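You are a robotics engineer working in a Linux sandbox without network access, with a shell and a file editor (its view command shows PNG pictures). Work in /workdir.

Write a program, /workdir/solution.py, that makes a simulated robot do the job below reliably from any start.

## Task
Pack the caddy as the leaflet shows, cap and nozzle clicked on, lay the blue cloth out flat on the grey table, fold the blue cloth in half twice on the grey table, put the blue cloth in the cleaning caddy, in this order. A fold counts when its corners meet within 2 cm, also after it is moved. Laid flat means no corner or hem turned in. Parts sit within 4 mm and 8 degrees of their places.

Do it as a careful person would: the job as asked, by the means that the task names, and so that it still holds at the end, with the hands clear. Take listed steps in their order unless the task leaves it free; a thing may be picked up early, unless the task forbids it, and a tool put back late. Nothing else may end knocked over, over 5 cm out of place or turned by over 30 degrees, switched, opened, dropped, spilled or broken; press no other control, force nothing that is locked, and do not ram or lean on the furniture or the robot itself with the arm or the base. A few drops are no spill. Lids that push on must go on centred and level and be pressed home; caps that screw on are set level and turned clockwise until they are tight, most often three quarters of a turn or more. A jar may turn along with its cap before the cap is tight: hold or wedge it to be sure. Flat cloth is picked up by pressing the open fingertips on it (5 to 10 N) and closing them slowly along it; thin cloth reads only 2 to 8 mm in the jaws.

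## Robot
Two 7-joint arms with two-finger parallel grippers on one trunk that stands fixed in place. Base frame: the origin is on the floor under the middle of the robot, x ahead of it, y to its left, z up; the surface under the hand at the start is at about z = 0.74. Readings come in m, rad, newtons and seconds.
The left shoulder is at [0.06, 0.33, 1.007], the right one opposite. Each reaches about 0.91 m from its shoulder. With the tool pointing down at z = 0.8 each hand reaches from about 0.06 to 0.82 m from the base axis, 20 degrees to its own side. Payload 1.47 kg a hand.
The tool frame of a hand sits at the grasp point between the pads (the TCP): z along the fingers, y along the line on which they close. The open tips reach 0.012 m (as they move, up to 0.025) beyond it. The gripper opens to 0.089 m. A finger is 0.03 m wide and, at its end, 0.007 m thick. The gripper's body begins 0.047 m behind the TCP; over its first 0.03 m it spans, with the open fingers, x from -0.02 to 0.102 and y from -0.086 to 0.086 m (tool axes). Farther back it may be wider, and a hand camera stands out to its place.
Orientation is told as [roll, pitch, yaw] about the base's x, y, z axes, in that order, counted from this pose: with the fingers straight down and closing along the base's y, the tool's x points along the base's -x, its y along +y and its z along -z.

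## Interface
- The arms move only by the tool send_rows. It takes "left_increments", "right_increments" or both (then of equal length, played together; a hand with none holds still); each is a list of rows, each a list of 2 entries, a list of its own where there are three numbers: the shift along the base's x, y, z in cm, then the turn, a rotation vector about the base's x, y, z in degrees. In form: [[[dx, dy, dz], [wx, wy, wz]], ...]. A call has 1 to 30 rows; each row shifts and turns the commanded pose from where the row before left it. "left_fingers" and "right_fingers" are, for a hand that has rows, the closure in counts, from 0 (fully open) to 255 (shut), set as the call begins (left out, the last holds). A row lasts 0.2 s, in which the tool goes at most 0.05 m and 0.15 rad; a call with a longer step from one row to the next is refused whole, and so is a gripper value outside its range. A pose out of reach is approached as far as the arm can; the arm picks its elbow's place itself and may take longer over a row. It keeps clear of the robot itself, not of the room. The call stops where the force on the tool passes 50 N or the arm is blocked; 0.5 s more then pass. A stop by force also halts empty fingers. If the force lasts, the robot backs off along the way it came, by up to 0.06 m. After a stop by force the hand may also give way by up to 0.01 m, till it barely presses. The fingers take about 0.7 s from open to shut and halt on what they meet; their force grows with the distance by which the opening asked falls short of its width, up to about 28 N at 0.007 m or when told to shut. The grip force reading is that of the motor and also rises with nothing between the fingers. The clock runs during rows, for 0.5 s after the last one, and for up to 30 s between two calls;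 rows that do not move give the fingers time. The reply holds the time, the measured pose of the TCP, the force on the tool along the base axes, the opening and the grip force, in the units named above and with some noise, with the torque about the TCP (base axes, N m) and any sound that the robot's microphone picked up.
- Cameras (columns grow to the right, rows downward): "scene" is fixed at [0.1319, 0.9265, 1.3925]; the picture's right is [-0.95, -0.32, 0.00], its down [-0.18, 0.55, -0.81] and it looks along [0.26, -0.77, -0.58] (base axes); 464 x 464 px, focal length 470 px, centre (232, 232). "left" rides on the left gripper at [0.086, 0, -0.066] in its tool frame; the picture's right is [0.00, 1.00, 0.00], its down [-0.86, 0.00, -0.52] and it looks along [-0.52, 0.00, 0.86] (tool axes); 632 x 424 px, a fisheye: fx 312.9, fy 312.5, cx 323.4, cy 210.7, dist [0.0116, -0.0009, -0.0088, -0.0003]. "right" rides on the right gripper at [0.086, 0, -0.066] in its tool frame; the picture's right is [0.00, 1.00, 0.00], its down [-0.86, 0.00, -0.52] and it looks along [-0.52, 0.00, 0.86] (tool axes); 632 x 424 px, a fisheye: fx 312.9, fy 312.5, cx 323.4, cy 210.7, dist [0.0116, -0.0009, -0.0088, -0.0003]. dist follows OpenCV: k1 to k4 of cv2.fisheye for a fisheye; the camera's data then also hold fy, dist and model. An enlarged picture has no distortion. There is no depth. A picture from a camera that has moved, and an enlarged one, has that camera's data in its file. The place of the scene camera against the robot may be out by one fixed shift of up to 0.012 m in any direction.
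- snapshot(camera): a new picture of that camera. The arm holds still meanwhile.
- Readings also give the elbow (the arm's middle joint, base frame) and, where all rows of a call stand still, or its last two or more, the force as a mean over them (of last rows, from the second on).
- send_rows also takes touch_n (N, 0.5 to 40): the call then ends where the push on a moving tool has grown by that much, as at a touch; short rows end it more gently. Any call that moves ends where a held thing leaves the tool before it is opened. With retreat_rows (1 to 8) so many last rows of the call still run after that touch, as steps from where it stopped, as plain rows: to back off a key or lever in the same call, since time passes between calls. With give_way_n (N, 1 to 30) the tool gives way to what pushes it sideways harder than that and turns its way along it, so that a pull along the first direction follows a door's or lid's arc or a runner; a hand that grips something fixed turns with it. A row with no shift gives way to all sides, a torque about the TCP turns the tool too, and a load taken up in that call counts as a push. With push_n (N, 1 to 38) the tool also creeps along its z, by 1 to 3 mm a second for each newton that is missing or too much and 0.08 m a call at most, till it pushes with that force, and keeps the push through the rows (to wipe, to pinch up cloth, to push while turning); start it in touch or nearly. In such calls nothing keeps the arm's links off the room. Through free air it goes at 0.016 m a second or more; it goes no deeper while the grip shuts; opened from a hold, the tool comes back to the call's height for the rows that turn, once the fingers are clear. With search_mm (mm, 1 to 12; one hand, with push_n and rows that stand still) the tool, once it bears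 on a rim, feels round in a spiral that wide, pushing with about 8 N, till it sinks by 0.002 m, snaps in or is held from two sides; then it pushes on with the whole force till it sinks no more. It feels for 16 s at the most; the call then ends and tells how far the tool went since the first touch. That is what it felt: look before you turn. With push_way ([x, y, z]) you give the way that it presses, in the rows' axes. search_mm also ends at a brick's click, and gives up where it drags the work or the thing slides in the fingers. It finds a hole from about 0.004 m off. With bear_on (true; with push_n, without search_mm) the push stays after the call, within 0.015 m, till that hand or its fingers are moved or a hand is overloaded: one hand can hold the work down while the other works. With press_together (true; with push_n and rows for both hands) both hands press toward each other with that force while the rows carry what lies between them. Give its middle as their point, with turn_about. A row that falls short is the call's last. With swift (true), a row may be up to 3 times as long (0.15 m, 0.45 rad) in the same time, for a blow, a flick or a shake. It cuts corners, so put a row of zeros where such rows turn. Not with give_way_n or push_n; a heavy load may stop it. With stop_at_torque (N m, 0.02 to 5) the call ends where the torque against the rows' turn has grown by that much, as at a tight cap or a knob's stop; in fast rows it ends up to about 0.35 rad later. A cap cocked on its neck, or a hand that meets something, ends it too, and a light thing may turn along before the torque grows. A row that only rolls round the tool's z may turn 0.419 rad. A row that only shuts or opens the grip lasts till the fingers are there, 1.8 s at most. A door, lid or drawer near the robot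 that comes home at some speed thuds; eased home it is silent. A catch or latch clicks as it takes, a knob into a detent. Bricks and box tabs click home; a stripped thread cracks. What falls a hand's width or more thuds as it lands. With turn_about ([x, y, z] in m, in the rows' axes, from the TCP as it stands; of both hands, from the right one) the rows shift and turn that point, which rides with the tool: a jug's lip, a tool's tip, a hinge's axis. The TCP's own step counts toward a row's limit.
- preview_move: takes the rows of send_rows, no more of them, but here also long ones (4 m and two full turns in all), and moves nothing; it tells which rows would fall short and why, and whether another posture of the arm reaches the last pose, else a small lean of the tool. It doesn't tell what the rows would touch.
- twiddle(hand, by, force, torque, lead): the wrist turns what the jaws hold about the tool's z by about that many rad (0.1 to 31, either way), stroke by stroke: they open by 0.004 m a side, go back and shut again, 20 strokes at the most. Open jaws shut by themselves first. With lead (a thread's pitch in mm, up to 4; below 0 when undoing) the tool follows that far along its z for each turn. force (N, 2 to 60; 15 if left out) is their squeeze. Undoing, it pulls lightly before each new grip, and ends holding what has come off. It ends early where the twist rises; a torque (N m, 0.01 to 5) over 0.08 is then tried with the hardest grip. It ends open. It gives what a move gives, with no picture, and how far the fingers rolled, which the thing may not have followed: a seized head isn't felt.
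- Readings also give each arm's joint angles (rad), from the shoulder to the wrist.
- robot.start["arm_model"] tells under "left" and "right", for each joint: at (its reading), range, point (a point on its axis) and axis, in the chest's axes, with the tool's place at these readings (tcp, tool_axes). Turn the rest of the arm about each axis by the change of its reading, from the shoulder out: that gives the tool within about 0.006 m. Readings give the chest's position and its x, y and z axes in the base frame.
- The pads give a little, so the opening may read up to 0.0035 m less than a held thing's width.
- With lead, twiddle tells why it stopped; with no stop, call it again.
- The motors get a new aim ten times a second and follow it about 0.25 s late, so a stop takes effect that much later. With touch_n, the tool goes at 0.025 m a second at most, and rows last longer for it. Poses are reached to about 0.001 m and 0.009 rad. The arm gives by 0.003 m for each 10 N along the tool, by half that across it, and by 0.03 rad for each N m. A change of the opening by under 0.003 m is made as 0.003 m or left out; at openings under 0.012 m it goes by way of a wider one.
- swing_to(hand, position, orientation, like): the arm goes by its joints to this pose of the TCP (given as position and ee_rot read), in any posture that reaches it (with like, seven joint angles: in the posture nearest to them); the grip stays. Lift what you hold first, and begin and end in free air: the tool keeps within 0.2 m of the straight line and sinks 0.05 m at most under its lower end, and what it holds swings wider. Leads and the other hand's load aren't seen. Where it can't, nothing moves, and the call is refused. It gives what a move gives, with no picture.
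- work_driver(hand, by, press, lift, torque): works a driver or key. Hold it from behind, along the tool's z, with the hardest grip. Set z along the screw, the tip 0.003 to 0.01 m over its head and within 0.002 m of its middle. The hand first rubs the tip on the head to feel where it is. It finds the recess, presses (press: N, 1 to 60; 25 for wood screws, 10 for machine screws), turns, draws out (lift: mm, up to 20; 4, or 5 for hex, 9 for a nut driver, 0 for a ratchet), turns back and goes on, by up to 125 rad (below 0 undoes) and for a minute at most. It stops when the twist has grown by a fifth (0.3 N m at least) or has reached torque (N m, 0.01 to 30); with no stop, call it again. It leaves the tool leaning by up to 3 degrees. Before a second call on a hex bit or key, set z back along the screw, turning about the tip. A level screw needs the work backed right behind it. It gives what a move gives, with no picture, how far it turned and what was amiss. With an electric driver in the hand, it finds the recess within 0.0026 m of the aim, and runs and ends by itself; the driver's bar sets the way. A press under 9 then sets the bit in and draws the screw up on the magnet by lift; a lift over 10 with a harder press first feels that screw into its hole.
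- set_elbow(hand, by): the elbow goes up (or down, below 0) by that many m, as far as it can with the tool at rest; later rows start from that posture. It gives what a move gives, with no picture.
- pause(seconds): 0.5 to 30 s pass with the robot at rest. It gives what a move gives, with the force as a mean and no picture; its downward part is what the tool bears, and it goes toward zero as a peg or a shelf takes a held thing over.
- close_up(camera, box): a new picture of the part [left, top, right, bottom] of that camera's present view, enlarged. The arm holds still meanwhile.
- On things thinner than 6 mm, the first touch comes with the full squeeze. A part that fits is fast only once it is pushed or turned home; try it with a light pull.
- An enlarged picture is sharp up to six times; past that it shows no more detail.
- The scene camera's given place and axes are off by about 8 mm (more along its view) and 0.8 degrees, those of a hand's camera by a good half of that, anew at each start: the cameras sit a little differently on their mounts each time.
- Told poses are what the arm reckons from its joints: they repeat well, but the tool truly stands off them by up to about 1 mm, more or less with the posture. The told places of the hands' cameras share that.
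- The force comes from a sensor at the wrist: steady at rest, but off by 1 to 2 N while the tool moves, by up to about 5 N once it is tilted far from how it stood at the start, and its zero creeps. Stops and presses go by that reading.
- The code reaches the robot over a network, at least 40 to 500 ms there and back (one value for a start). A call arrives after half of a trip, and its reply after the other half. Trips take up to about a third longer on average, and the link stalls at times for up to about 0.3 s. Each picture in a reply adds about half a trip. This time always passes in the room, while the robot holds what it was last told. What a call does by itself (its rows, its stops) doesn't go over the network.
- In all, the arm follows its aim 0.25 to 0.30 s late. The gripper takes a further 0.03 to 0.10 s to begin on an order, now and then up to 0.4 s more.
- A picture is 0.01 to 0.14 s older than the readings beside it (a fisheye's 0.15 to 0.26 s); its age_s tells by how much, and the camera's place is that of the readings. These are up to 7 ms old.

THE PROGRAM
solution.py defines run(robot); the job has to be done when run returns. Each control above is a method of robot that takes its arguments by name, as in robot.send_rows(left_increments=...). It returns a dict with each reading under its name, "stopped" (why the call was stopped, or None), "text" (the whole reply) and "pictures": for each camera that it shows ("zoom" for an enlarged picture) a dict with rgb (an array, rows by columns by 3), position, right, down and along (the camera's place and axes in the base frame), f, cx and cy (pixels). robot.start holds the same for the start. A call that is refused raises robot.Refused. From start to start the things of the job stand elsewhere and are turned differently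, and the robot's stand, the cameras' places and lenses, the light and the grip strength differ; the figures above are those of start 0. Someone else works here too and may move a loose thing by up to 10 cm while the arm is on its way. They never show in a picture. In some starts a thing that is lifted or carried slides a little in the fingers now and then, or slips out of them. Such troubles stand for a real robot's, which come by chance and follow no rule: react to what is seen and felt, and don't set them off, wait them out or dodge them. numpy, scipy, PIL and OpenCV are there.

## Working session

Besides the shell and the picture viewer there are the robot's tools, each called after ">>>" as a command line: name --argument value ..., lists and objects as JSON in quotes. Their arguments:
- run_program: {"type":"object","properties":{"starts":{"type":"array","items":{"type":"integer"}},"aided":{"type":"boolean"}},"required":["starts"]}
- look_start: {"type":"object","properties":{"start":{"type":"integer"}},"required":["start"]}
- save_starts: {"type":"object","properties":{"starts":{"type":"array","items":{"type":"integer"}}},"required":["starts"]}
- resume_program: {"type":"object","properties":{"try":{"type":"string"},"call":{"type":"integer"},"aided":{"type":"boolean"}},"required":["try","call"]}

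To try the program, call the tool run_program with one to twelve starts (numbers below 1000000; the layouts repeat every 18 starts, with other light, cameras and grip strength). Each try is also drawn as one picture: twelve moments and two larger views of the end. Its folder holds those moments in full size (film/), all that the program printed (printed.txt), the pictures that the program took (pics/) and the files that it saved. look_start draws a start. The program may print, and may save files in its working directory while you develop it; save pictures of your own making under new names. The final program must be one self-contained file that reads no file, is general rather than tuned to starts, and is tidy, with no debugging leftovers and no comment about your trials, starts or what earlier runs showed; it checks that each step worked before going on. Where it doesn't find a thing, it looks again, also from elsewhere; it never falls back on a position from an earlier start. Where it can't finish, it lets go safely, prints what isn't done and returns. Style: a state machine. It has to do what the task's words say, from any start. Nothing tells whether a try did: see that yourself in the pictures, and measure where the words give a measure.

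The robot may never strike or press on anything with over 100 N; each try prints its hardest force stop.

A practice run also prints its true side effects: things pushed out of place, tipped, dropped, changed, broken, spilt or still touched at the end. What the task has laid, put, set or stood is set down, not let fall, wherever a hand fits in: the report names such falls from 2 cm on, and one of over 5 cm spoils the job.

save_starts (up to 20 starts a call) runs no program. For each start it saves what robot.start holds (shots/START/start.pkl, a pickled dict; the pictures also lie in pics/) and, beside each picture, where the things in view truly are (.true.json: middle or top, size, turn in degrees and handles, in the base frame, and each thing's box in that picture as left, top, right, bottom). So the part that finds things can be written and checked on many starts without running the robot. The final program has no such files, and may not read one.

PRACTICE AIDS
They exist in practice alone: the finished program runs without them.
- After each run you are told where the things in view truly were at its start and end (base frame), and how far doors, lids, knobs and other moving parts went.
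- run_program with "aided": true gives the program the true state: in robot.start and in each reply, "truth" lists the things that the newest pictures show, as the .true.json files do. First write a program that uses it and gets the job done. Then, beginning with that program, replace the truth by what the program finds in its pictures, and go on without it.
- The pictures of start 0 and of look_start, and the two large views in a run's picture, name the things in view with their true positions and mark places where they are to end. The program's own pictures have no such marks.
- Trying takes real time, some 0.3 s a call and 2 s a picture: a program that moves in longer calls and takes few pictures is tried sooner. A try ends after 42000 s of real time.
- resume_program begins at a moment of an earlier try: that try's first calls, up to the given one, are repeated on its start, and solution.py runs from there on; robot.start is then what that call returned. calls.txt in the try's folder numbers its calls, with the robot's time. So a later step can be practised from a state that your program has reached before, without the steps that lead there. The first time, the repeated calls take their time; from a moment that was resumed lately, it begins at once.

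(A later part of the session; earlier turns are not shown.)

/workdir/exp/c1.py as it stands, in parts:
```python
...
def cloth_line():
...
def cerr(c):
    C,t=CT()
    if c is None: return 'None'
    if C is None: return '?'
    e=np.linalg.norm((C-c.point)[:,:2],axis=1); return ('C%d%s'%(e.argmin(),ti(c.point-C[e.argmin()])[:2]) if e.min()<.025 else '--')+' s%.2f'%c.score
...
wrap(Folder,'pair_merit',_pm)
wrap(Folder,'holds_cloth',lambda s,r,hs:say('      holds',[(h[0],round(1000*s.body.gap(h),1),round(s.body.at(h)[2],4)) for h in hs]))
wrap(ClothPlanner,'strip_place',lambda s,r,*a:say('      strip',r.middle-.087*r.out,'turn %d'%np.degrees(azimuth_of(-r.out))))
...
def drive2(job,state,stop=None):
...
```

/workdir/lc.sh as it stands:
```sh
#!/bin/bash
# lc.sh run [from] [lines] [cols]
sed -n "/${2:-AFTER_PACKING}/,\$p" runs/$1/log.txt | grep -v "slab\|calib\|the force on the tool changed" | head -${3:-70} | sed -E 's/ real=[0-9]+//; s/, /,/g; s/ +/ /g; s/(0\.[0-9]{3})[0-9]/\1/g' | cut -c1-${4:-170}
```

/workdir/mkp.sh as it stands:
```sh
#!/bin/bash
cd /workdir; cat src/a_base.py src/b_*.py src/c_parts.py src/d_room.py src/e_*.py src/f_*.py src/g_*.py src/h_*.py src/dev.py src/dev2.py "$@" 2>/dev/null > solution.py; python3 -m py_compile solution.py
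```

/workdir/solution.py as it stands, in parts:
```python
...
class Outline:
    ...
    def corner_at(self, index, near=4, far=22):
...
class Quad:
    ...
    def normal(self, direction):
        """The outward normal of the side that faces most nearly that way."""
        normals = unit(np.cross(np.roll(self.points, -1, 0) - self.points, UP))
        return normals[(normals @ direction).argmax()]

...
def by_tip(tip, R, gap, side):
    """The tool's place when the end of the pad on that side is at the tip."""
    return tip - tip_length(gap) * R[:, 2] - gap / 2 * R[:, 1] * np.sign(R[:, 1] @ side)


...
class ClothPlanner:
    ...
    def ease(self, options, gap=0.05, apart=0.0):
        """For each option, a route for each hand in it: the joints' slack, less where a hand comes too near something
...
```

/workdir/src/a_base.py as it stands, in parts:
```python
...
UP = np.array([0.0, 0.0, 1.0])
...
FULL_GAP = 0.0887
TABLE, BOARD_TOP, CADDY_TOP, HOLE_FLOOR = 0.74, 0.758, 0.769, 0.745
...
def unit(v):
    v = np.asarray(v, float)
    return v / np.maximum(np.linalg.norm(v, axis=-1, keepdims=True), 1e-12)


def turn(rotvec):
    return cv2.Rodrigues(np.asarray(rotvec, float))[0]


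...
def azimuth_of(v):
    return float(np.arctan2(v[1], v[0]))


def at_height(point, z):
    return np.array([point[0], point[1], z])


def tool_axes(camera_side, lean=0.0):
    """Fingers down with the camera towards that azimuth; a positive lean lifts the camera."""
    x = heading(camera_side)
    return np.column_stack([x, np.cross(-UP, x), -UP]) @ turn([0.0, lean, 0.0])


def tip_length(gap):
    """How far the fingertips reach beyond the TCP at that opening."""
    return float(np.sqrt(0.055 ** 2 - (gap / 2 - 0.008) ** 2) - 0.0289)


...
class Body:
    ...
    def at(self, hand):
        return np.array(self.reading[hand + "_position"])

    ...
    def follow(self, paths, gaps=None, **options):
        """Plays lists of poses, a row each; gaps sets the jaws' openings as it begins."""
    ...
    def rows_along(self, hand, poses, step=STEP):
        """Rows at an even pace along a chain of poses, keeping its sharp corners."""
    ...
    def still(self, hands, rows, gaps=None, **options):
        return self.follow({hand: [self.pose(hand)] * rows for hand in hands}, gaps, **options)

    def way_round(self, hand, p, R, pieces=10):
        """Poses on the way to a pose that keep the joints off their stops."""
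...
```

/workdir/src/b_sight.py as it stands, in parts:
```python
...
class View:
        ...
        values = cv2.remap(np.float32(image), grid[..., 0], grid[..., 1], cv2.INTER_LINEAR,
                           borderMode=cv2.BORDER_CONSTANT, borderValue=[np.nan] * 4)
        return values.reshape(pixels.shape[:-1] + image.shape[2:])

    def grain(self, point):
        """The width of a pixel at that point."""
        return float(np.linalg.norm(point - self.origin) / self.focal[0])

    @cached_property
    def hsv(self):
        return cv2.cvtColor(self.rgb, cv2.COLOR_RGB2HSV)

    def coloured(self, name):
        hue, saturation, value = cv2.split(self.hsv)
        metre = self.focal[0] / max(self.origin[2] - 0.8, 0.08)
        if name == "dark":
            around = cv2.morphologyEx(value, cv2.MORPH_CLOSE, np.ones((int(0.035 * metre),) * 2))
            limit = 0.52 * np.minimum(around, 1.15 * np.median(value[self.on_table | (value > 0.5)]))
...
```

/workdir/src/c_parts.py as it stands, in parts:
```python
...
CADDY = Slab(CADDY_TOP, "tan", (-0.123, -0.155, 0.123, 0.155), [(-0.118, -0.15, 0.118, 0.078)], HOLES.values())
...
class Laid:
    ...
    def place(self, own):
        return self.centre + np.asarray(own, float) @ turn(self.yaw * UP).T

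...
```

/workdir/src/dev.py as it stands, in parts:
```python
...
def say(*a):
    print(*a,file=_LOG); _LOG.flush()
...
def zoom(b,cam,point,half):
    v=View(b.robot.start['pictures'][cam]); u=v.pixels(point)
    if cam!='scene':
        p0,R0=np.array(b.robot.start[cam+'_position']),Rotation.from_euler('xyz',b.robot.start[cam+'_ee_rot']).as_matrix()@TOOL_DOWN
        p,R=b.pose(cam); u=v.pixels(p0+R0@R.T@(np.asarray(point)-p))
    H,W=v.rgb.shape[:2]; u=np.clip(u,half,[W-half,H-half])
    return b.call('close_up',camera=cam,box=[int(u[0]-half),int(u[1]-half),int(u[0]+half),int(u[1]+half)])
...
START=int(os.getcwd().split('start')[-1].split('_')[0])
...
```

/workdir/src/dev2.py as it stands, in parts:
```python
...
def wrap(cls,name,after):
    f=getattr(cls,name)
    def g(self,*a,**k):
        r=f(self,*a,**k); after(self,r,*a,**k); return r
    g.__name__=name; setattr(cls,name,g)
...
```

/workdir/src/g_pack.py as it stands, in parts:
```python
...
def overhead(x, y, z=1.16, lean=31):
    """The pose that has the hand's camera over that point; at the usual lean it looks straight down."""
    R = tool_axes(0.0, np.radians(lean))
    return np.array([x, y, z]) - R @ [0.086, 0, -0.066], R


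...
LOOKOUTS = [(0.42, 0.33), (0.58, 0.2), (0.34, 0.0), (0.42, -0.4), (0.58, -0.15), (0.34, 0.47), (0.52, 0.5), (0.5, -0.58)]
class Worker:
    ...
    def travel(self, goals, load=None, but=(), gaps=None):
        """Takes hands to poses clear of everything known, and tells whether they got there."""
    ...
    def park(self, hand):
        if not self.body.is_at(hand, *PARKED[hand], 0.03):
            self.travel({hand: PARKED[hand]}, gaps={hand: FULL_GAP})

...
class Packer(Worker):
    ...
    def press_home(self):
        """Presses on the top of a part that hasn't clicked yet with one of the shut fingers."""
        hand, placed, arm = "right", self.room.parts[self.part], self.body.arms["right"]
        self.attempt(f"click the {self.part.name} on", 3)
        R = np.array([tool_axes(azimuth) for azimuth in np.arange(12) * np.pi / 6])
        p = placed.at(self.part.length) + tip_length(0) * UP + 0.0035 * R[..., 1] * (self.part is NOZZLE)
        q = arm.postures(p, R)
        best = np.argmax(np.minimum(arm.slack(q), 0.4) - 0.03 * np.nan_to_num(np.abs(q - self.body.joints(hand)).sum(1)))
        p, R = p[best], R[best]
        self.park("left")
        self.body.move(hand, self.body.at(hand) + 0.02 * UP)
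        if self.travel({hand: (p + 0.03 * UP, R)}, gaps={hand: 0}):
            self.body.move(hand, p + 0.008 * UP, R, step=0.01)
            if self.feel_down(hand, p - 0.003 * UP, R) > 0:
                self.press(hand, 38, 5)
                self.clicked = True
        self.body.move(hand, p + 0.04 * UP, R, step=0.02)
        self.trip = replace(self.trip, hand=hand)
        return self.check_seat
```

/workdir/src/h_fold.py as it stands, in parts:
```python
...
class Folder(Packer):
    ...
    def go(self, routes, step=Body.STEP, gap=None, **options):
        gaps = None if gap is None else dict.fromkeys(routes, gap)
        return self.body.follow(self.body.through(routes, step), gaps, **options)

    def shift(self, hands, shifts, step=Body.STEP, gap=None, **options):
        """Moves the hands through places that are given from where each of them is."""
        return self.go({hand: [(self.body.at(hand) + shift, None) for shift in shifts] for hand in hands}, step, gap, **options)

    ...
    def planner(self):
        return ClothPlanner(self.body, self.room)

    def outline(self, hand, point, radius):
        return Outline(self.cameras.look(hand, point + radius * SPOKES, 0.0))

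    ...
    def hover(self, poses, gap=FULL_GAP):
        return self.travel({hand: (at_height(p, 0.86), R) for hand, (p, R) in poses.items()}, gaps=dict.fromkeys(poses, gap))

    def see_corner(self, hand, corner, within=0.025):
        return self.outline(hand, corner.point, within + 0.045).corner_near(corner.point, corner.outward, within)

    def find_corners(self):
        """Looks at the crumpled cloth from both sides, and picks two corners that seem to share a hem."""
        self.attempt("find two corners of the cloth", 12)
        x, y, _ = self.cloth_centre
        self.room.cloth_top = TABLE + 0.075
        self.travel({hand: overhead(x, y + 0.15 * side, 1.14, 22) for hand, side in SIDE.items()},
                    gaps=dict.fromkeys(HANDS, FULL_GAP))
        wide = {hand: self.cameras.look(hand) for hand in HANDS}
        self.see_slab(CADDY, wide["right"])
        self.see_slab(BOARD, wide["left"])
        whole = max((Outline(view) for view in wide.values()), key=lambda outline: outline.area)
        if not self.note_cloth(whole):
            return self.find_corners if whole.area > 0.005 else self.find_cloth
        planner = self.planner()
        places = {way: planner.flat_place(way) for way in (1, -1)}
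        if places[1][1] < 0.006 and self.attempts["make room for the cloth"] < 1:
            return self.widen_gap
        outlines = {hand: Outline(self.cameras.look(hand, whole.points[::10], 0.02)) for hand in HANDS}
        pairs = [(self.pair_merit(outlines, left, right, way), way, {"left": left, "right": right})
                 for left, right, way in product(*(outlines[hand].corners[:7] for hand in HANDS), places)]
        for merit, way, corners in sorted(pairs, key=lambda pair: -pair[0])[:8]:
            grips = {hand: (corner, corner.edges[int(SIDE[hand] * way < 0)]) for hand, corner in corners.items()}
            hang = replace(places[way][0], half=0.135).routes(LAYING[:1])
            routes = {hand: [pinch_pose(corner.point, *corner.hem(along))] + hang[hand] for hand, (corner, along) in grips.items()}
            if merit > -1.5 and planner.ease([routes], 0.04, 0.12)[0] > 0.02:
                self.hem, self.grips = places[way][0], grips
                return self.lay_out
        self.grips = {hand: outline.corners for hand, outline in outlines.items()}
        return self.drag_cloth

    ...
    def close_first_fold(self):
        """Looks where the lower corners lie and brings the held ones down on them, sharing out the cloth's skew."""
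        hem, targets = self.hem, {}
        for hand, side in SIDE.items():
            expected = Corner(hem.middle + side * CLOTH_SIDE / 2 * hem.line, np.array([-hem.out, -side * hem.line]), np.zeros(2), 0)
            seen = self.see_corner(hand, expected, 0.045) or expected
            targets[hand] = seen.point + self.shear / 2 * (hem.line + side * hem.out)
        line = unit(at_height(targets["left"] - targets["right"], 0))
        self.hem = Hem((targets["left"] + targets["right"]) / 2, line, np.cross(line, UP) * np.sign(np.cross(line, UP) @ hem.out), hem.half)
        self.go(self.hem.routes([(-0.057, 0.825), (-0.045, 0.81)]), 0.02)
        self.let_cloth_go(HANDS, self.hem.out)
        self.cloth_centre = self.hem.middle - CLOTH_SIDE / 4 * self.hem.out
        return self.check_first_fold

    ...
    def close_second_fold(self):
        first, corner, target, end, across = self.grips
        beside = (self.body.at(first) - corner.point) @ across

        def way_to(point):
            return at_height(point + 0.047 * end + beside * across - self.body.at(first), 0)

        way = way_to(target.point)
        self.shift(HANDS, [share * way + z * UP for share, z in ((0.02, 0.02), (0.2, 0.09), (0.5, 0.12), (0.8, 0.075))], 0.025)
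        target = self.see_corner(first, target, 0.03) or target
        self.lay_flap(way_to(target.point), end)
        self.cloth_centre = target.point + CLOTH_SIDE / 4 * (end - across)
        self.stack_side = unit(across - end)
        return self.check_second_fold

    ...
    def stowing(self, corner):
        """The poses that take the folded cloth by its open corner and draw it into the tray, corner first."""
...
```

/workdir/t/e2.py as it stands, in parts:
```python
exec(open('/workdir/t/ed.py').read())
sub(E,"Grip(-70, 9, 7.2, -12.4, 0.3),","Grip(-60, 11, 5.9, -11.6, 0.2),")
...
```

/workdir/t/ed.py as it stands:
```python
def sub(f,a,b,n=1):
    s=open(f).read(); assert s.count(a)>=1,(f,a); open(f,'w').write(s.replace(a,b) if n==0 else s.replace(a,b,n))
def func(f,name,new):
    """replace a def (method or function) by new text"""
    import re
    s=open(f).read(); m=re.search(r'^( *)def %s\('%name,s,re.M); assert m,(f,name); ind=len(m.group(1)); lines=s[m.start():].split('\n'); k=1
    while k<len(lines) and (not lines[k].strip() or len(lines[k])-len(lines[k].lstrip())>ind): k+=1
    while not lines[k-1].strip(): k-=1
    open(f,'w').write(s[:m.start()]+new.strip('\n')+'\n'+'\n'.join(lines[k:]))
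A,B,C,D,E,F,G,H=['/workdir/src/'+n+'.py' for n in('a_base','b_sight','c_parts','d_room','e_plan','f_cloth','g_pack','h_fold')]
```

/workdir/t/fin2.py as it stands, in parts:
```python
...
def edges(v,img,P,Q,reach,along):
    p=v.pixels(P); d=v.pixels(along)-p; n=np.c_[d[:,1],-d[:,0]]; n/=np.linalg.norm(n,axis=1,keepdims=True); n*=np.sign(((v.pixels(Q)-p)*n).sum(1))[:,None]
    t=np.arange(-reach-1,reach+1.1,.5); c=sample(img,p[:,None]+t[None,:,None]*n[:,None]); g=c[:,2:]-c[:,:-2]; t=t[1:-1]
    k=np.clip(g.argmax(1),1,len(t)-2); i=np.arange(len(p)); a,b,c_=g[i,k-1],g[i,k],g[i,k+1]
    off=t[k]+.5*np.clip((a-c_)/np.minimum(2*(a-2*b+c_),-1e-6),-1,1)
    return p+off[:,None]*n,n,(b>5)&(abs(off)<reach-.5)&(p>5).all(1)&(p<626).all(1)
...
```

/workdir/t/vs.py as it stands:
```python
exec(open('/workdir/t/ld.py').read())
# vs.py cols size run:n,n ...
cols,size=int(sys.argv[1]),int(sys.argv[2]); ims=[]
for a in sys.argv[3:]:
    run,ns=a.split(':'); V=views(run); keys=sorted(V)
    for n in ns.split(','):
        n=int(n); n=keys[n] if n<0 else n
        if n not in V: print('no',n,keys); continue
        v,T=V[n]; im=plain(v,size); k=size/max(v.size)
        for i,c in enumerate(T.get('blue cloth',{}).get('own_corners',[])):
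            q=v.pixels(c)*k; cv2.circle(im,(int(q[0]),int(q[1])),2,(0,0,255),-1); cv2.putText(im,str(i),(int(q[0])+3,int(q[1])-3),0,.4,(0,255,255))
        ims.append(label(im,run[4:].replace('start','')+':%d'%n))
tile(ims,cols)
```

View /workdir/v/a.png

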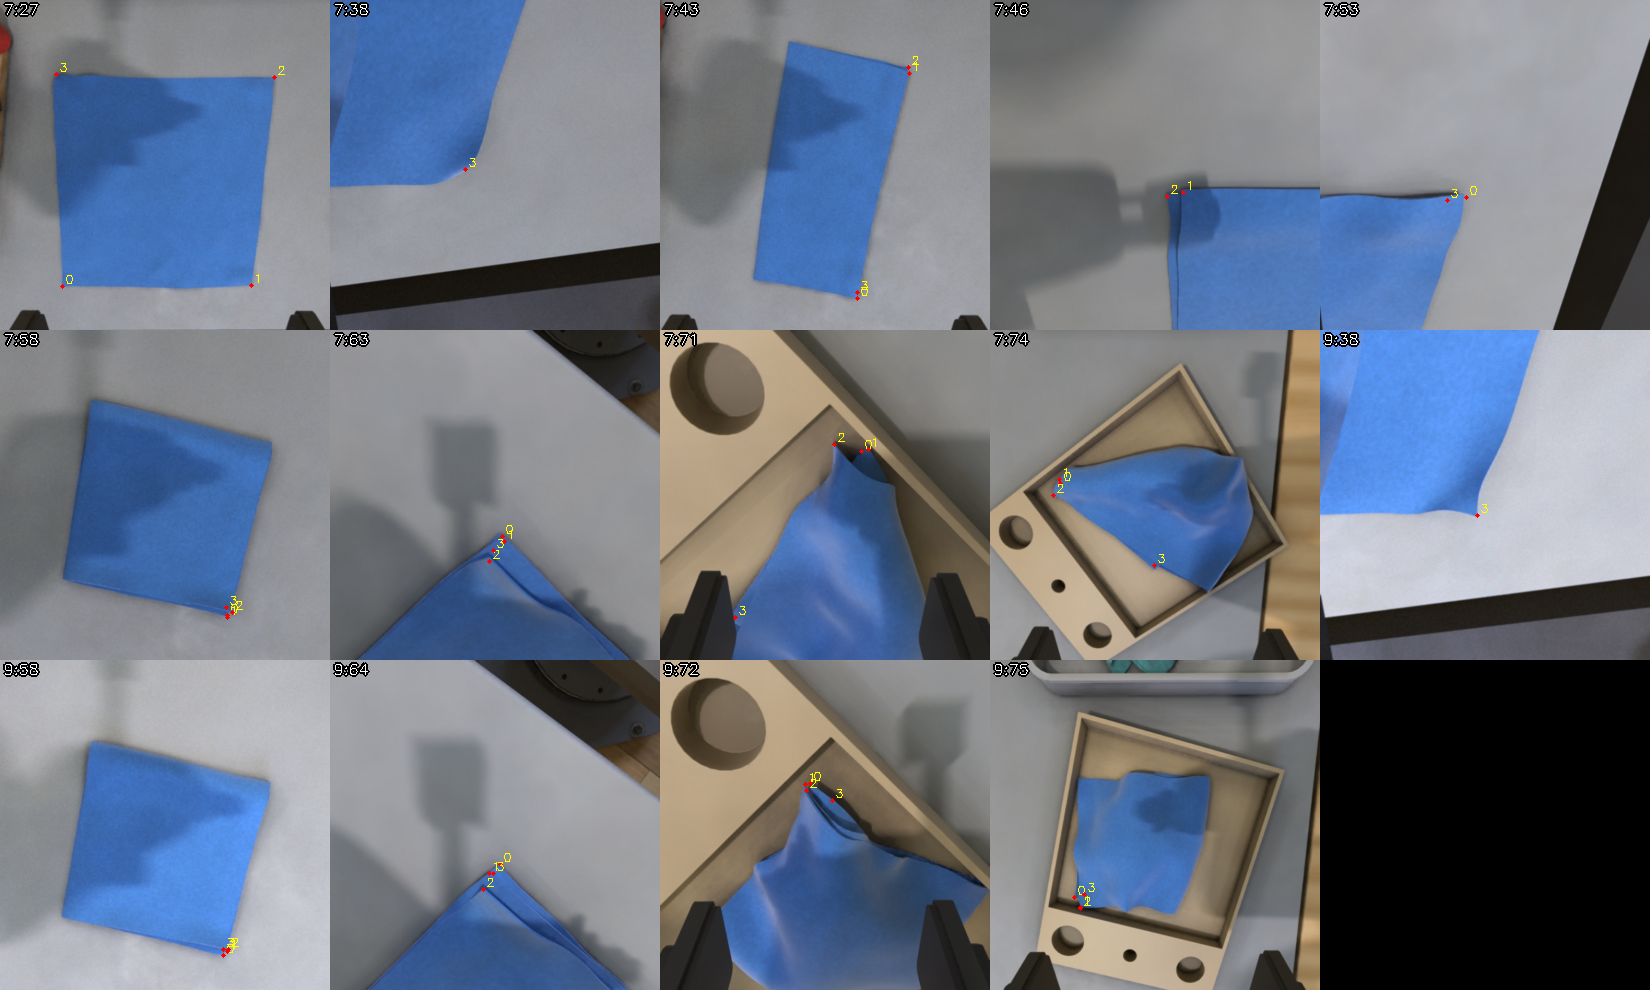

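```bash
cd /workdir
python3 - <<'EOF'
exec(open('/workdir/t/ed.py').read())
sub(F,'''    @cached_property
    def quad(self):''','''    def square_corner(self, expected, within):
        """Where two straight sides would meet near the expected corner, whether or not its tip is curled."""
        near = np.linalg.norm(self.points - expected.point, axis=1) < within + 0.03
        corner = self.corner_at(int(np.where(near, self.points @ expected.outward, -9).argmax()), 20, 60) if near.any() else None
        fits = corner and np.linalg.norm(corner.point - expected.point) < within and abs(corner.edges[0] @ corner.edges[1]) < 0.3
        return corner if fits else None

    @cached_property
    def quad(self):''')
sub(H,"seen = self.see_corner(hand, expected, 0.045) or expected","seen = self.outline(hand, expected.point, 0.09).square_corner(expected, 0.05) or expected")
sub(H,'''        self.park("left")
        self.hover({"right": self.stowing(corner)[0][0]})''','''        self.travel({"left": overhead(*LOOKOUTS[0])})
        self.hover({"right": self.stowing(corner)[0][0]})''')
sub(H,"        self.stack_side = unit(across - end)\n","        self.stack_side, self.open_side = unit(across - end), across\n")
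EOF
cat >> exp/c1.py <<'EOF'
wrap(Outline,'square_corner',lambda s,r,*a:say('      square',cerr(r),'#%d'%_N[0]))
def rep(j,tag): say('      REP',tag,'gap %.1f z %.3f'%(1000*j.body.gap('right'),j.body.at('right')[2]),cloth_line())
EOF
sed -i "s/round(s.body.at(h)\[2\],4))/round(float(s.body.at(h)[2]),4))/" exp/c1.py
cat > exp/c2.py <<'EOF'
VARS=[('corner',.088,.030,.004,0),('corner',.07,.021,0,0),('side',.052,.016,0,0),('side',.06,.03,.006,0),('closed',.08,.026,.004,0),('corner',.08,.026,0,1)]
ORDER=[18,19,20,21,22,23,24,28,29,31,32,34]
class J(ClothOnly):
    def take_folded(self):
        kind,gap,depth,final,low=VARS[ORDER.index(START)%6]; say('      variant',kind,gap,depth,final,low); b=self.body; h='right'
        corner=self.quad.corner(self.stack_side*(-1 if kind=='closed' else 1)); caddy=self.room.slabs[CADDY]; tray=caddy.place(CADDY.pockets[0].mean(0))
        diag=corner.outward
        if kind=='side':
            out=self.quad.normal(self.open_side); along=corner.edges[np.abs(corner.edges@out).argmin()]; lean=turn(np.radians(6)*np.cross(UP,out)); cam=along
            held=corner.point+depth*along-(gap-.012)*out
        else: out=diag; lean=np.eye(3); cam=diag; held=corner.point-depth*diag
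        centre=corner.point-.124*diag; tail=corner.point-.248*diag; d0=unit(at_height(held-tail,0)); L=np.linalg.norm((held-tail)[:2]); opts=[]
        for c,x,y in product((1,-1),repeat=3):
            way=unit(caddy.place([x,y,0])-caddy.centre); T=turn((azimuth_of(way)-azimuth_of(diag))*UP); R=lean@tool_axes(azimuth_of(c*cam)); R1=T@tool_axes(azimuth_of(c*cam))
            p=by_tip(at_height(corner.point+depth*along+.005*out,TABLE+.0003),R,gap,out) if kind=='side' else at_height(held,TABLE+.0003+tip_length(gap))
            end=tray+T@(held-centre)+.012*way; d=T@d0; z=.773+L; zl=.808 if kind=='side' else .8
            route=[(p,R),(at_height(held-.5*L*d0,z+.04),R)]+[(at_height(end+t*d,zz),R1) for t,zz in[(-L-.024,z+.04),(-L-.024,z),(-L+.005,z-.025),(-L+.06,z-.06),(-.03,zl+.025),(0,zl)]]
            opts.append((route,T,y,way))
        eases=self.planner().ease([{h:o[0]} for o in opts],.06); route,T,y,way=opts[int(np.argmax(eases+np.array([.1*(o[2]>0) for o in opts])*(eases>.05)))]; say('      eases',eases.round(2),y)
        self.travel({'left':overhead(*LOOKOUTS[0])}); self.hover({h:route[0]}); self.see_corner(h,corner); p,R=route[0]
        self.go({h:[(p+.06*UP,R),(p+.012*UP,R),(p+.003*UP,R)]},.025,gap); self.go({h:[(p-.001*UP,R)]*3},push_n=5)
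        if kind=='side':
            for s in(2/3,1/3): self.shift([h],[-gap/6*out],gap=s*gap,push_n=5)
            self.shift([h],[-.004*out+.001*UP]*2,gap=final)
        else: b.still([h],2,{h:final},push_n=5)
        rep(self,'pinched')
        self.go({h:[(b.at(h)+.03*UP,R),(at_height(held-.33*L*d0,.78+.58*L),R),route[1]]},.03); rep(self,'up')
        b.follow({h:b.rows_along(h,b.way_round(h,*route[2]),.035)}); b.still([h],2); rep(self,'over'); zoom(b,'scene',b.at(h)-.1*UP,60)
        self.go({h:route[2:]},.025); rep(self,'in')
        if kind=='side': self.shift([h],[.042*T@out,.045*T@out+.03*UP,.045*T@out+.07*UP],.025,.05)
        elif low:
            self.go({h:[(at_height(b.at(h),.774),None)]},.01)
            for g in(.02,.035,.05): b.still([h],1,{h:g})
            self.shift([h],[.04*UP,.1*UP],.02)
        else: self.shift([h],[.01*way,.01*way+.03*UP,.01*way+.08*UP],.025,.06)
        rep(self,'released'); Q=tray+.012*way+T@(self.quad.corner(self.stack_side).point-centre)*(1-.016/.124)
        self.outline(h,at_height(Q,.745),.07); q=at_height(Q,.778); R=tool_axes(azimuth_of(way)); R=R if R[:,0]@route[-1][1][:,0]>0 else tool_axes(azimuth_of(-way))
        self.go({h:[(q+.06*UP,R),(q+.04*UP,None),(q,None),(q,None),(q+.1*UP,None)]},.02,0); rep(self,'patted')
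        self.travel({h:overhead(*tray[:2],1.08,20)},gaps={h:FULL_GAP}); self.outline(h,tray,.17); rep(self,'end')
def experiment(robot):
    j=J(robot); j.attempts['make room for the cloth']=1; drive2(j,j.look_round)
EOF
./mkp.sh exp/c1.py exp/c2.py
```

```text
(no output)
```

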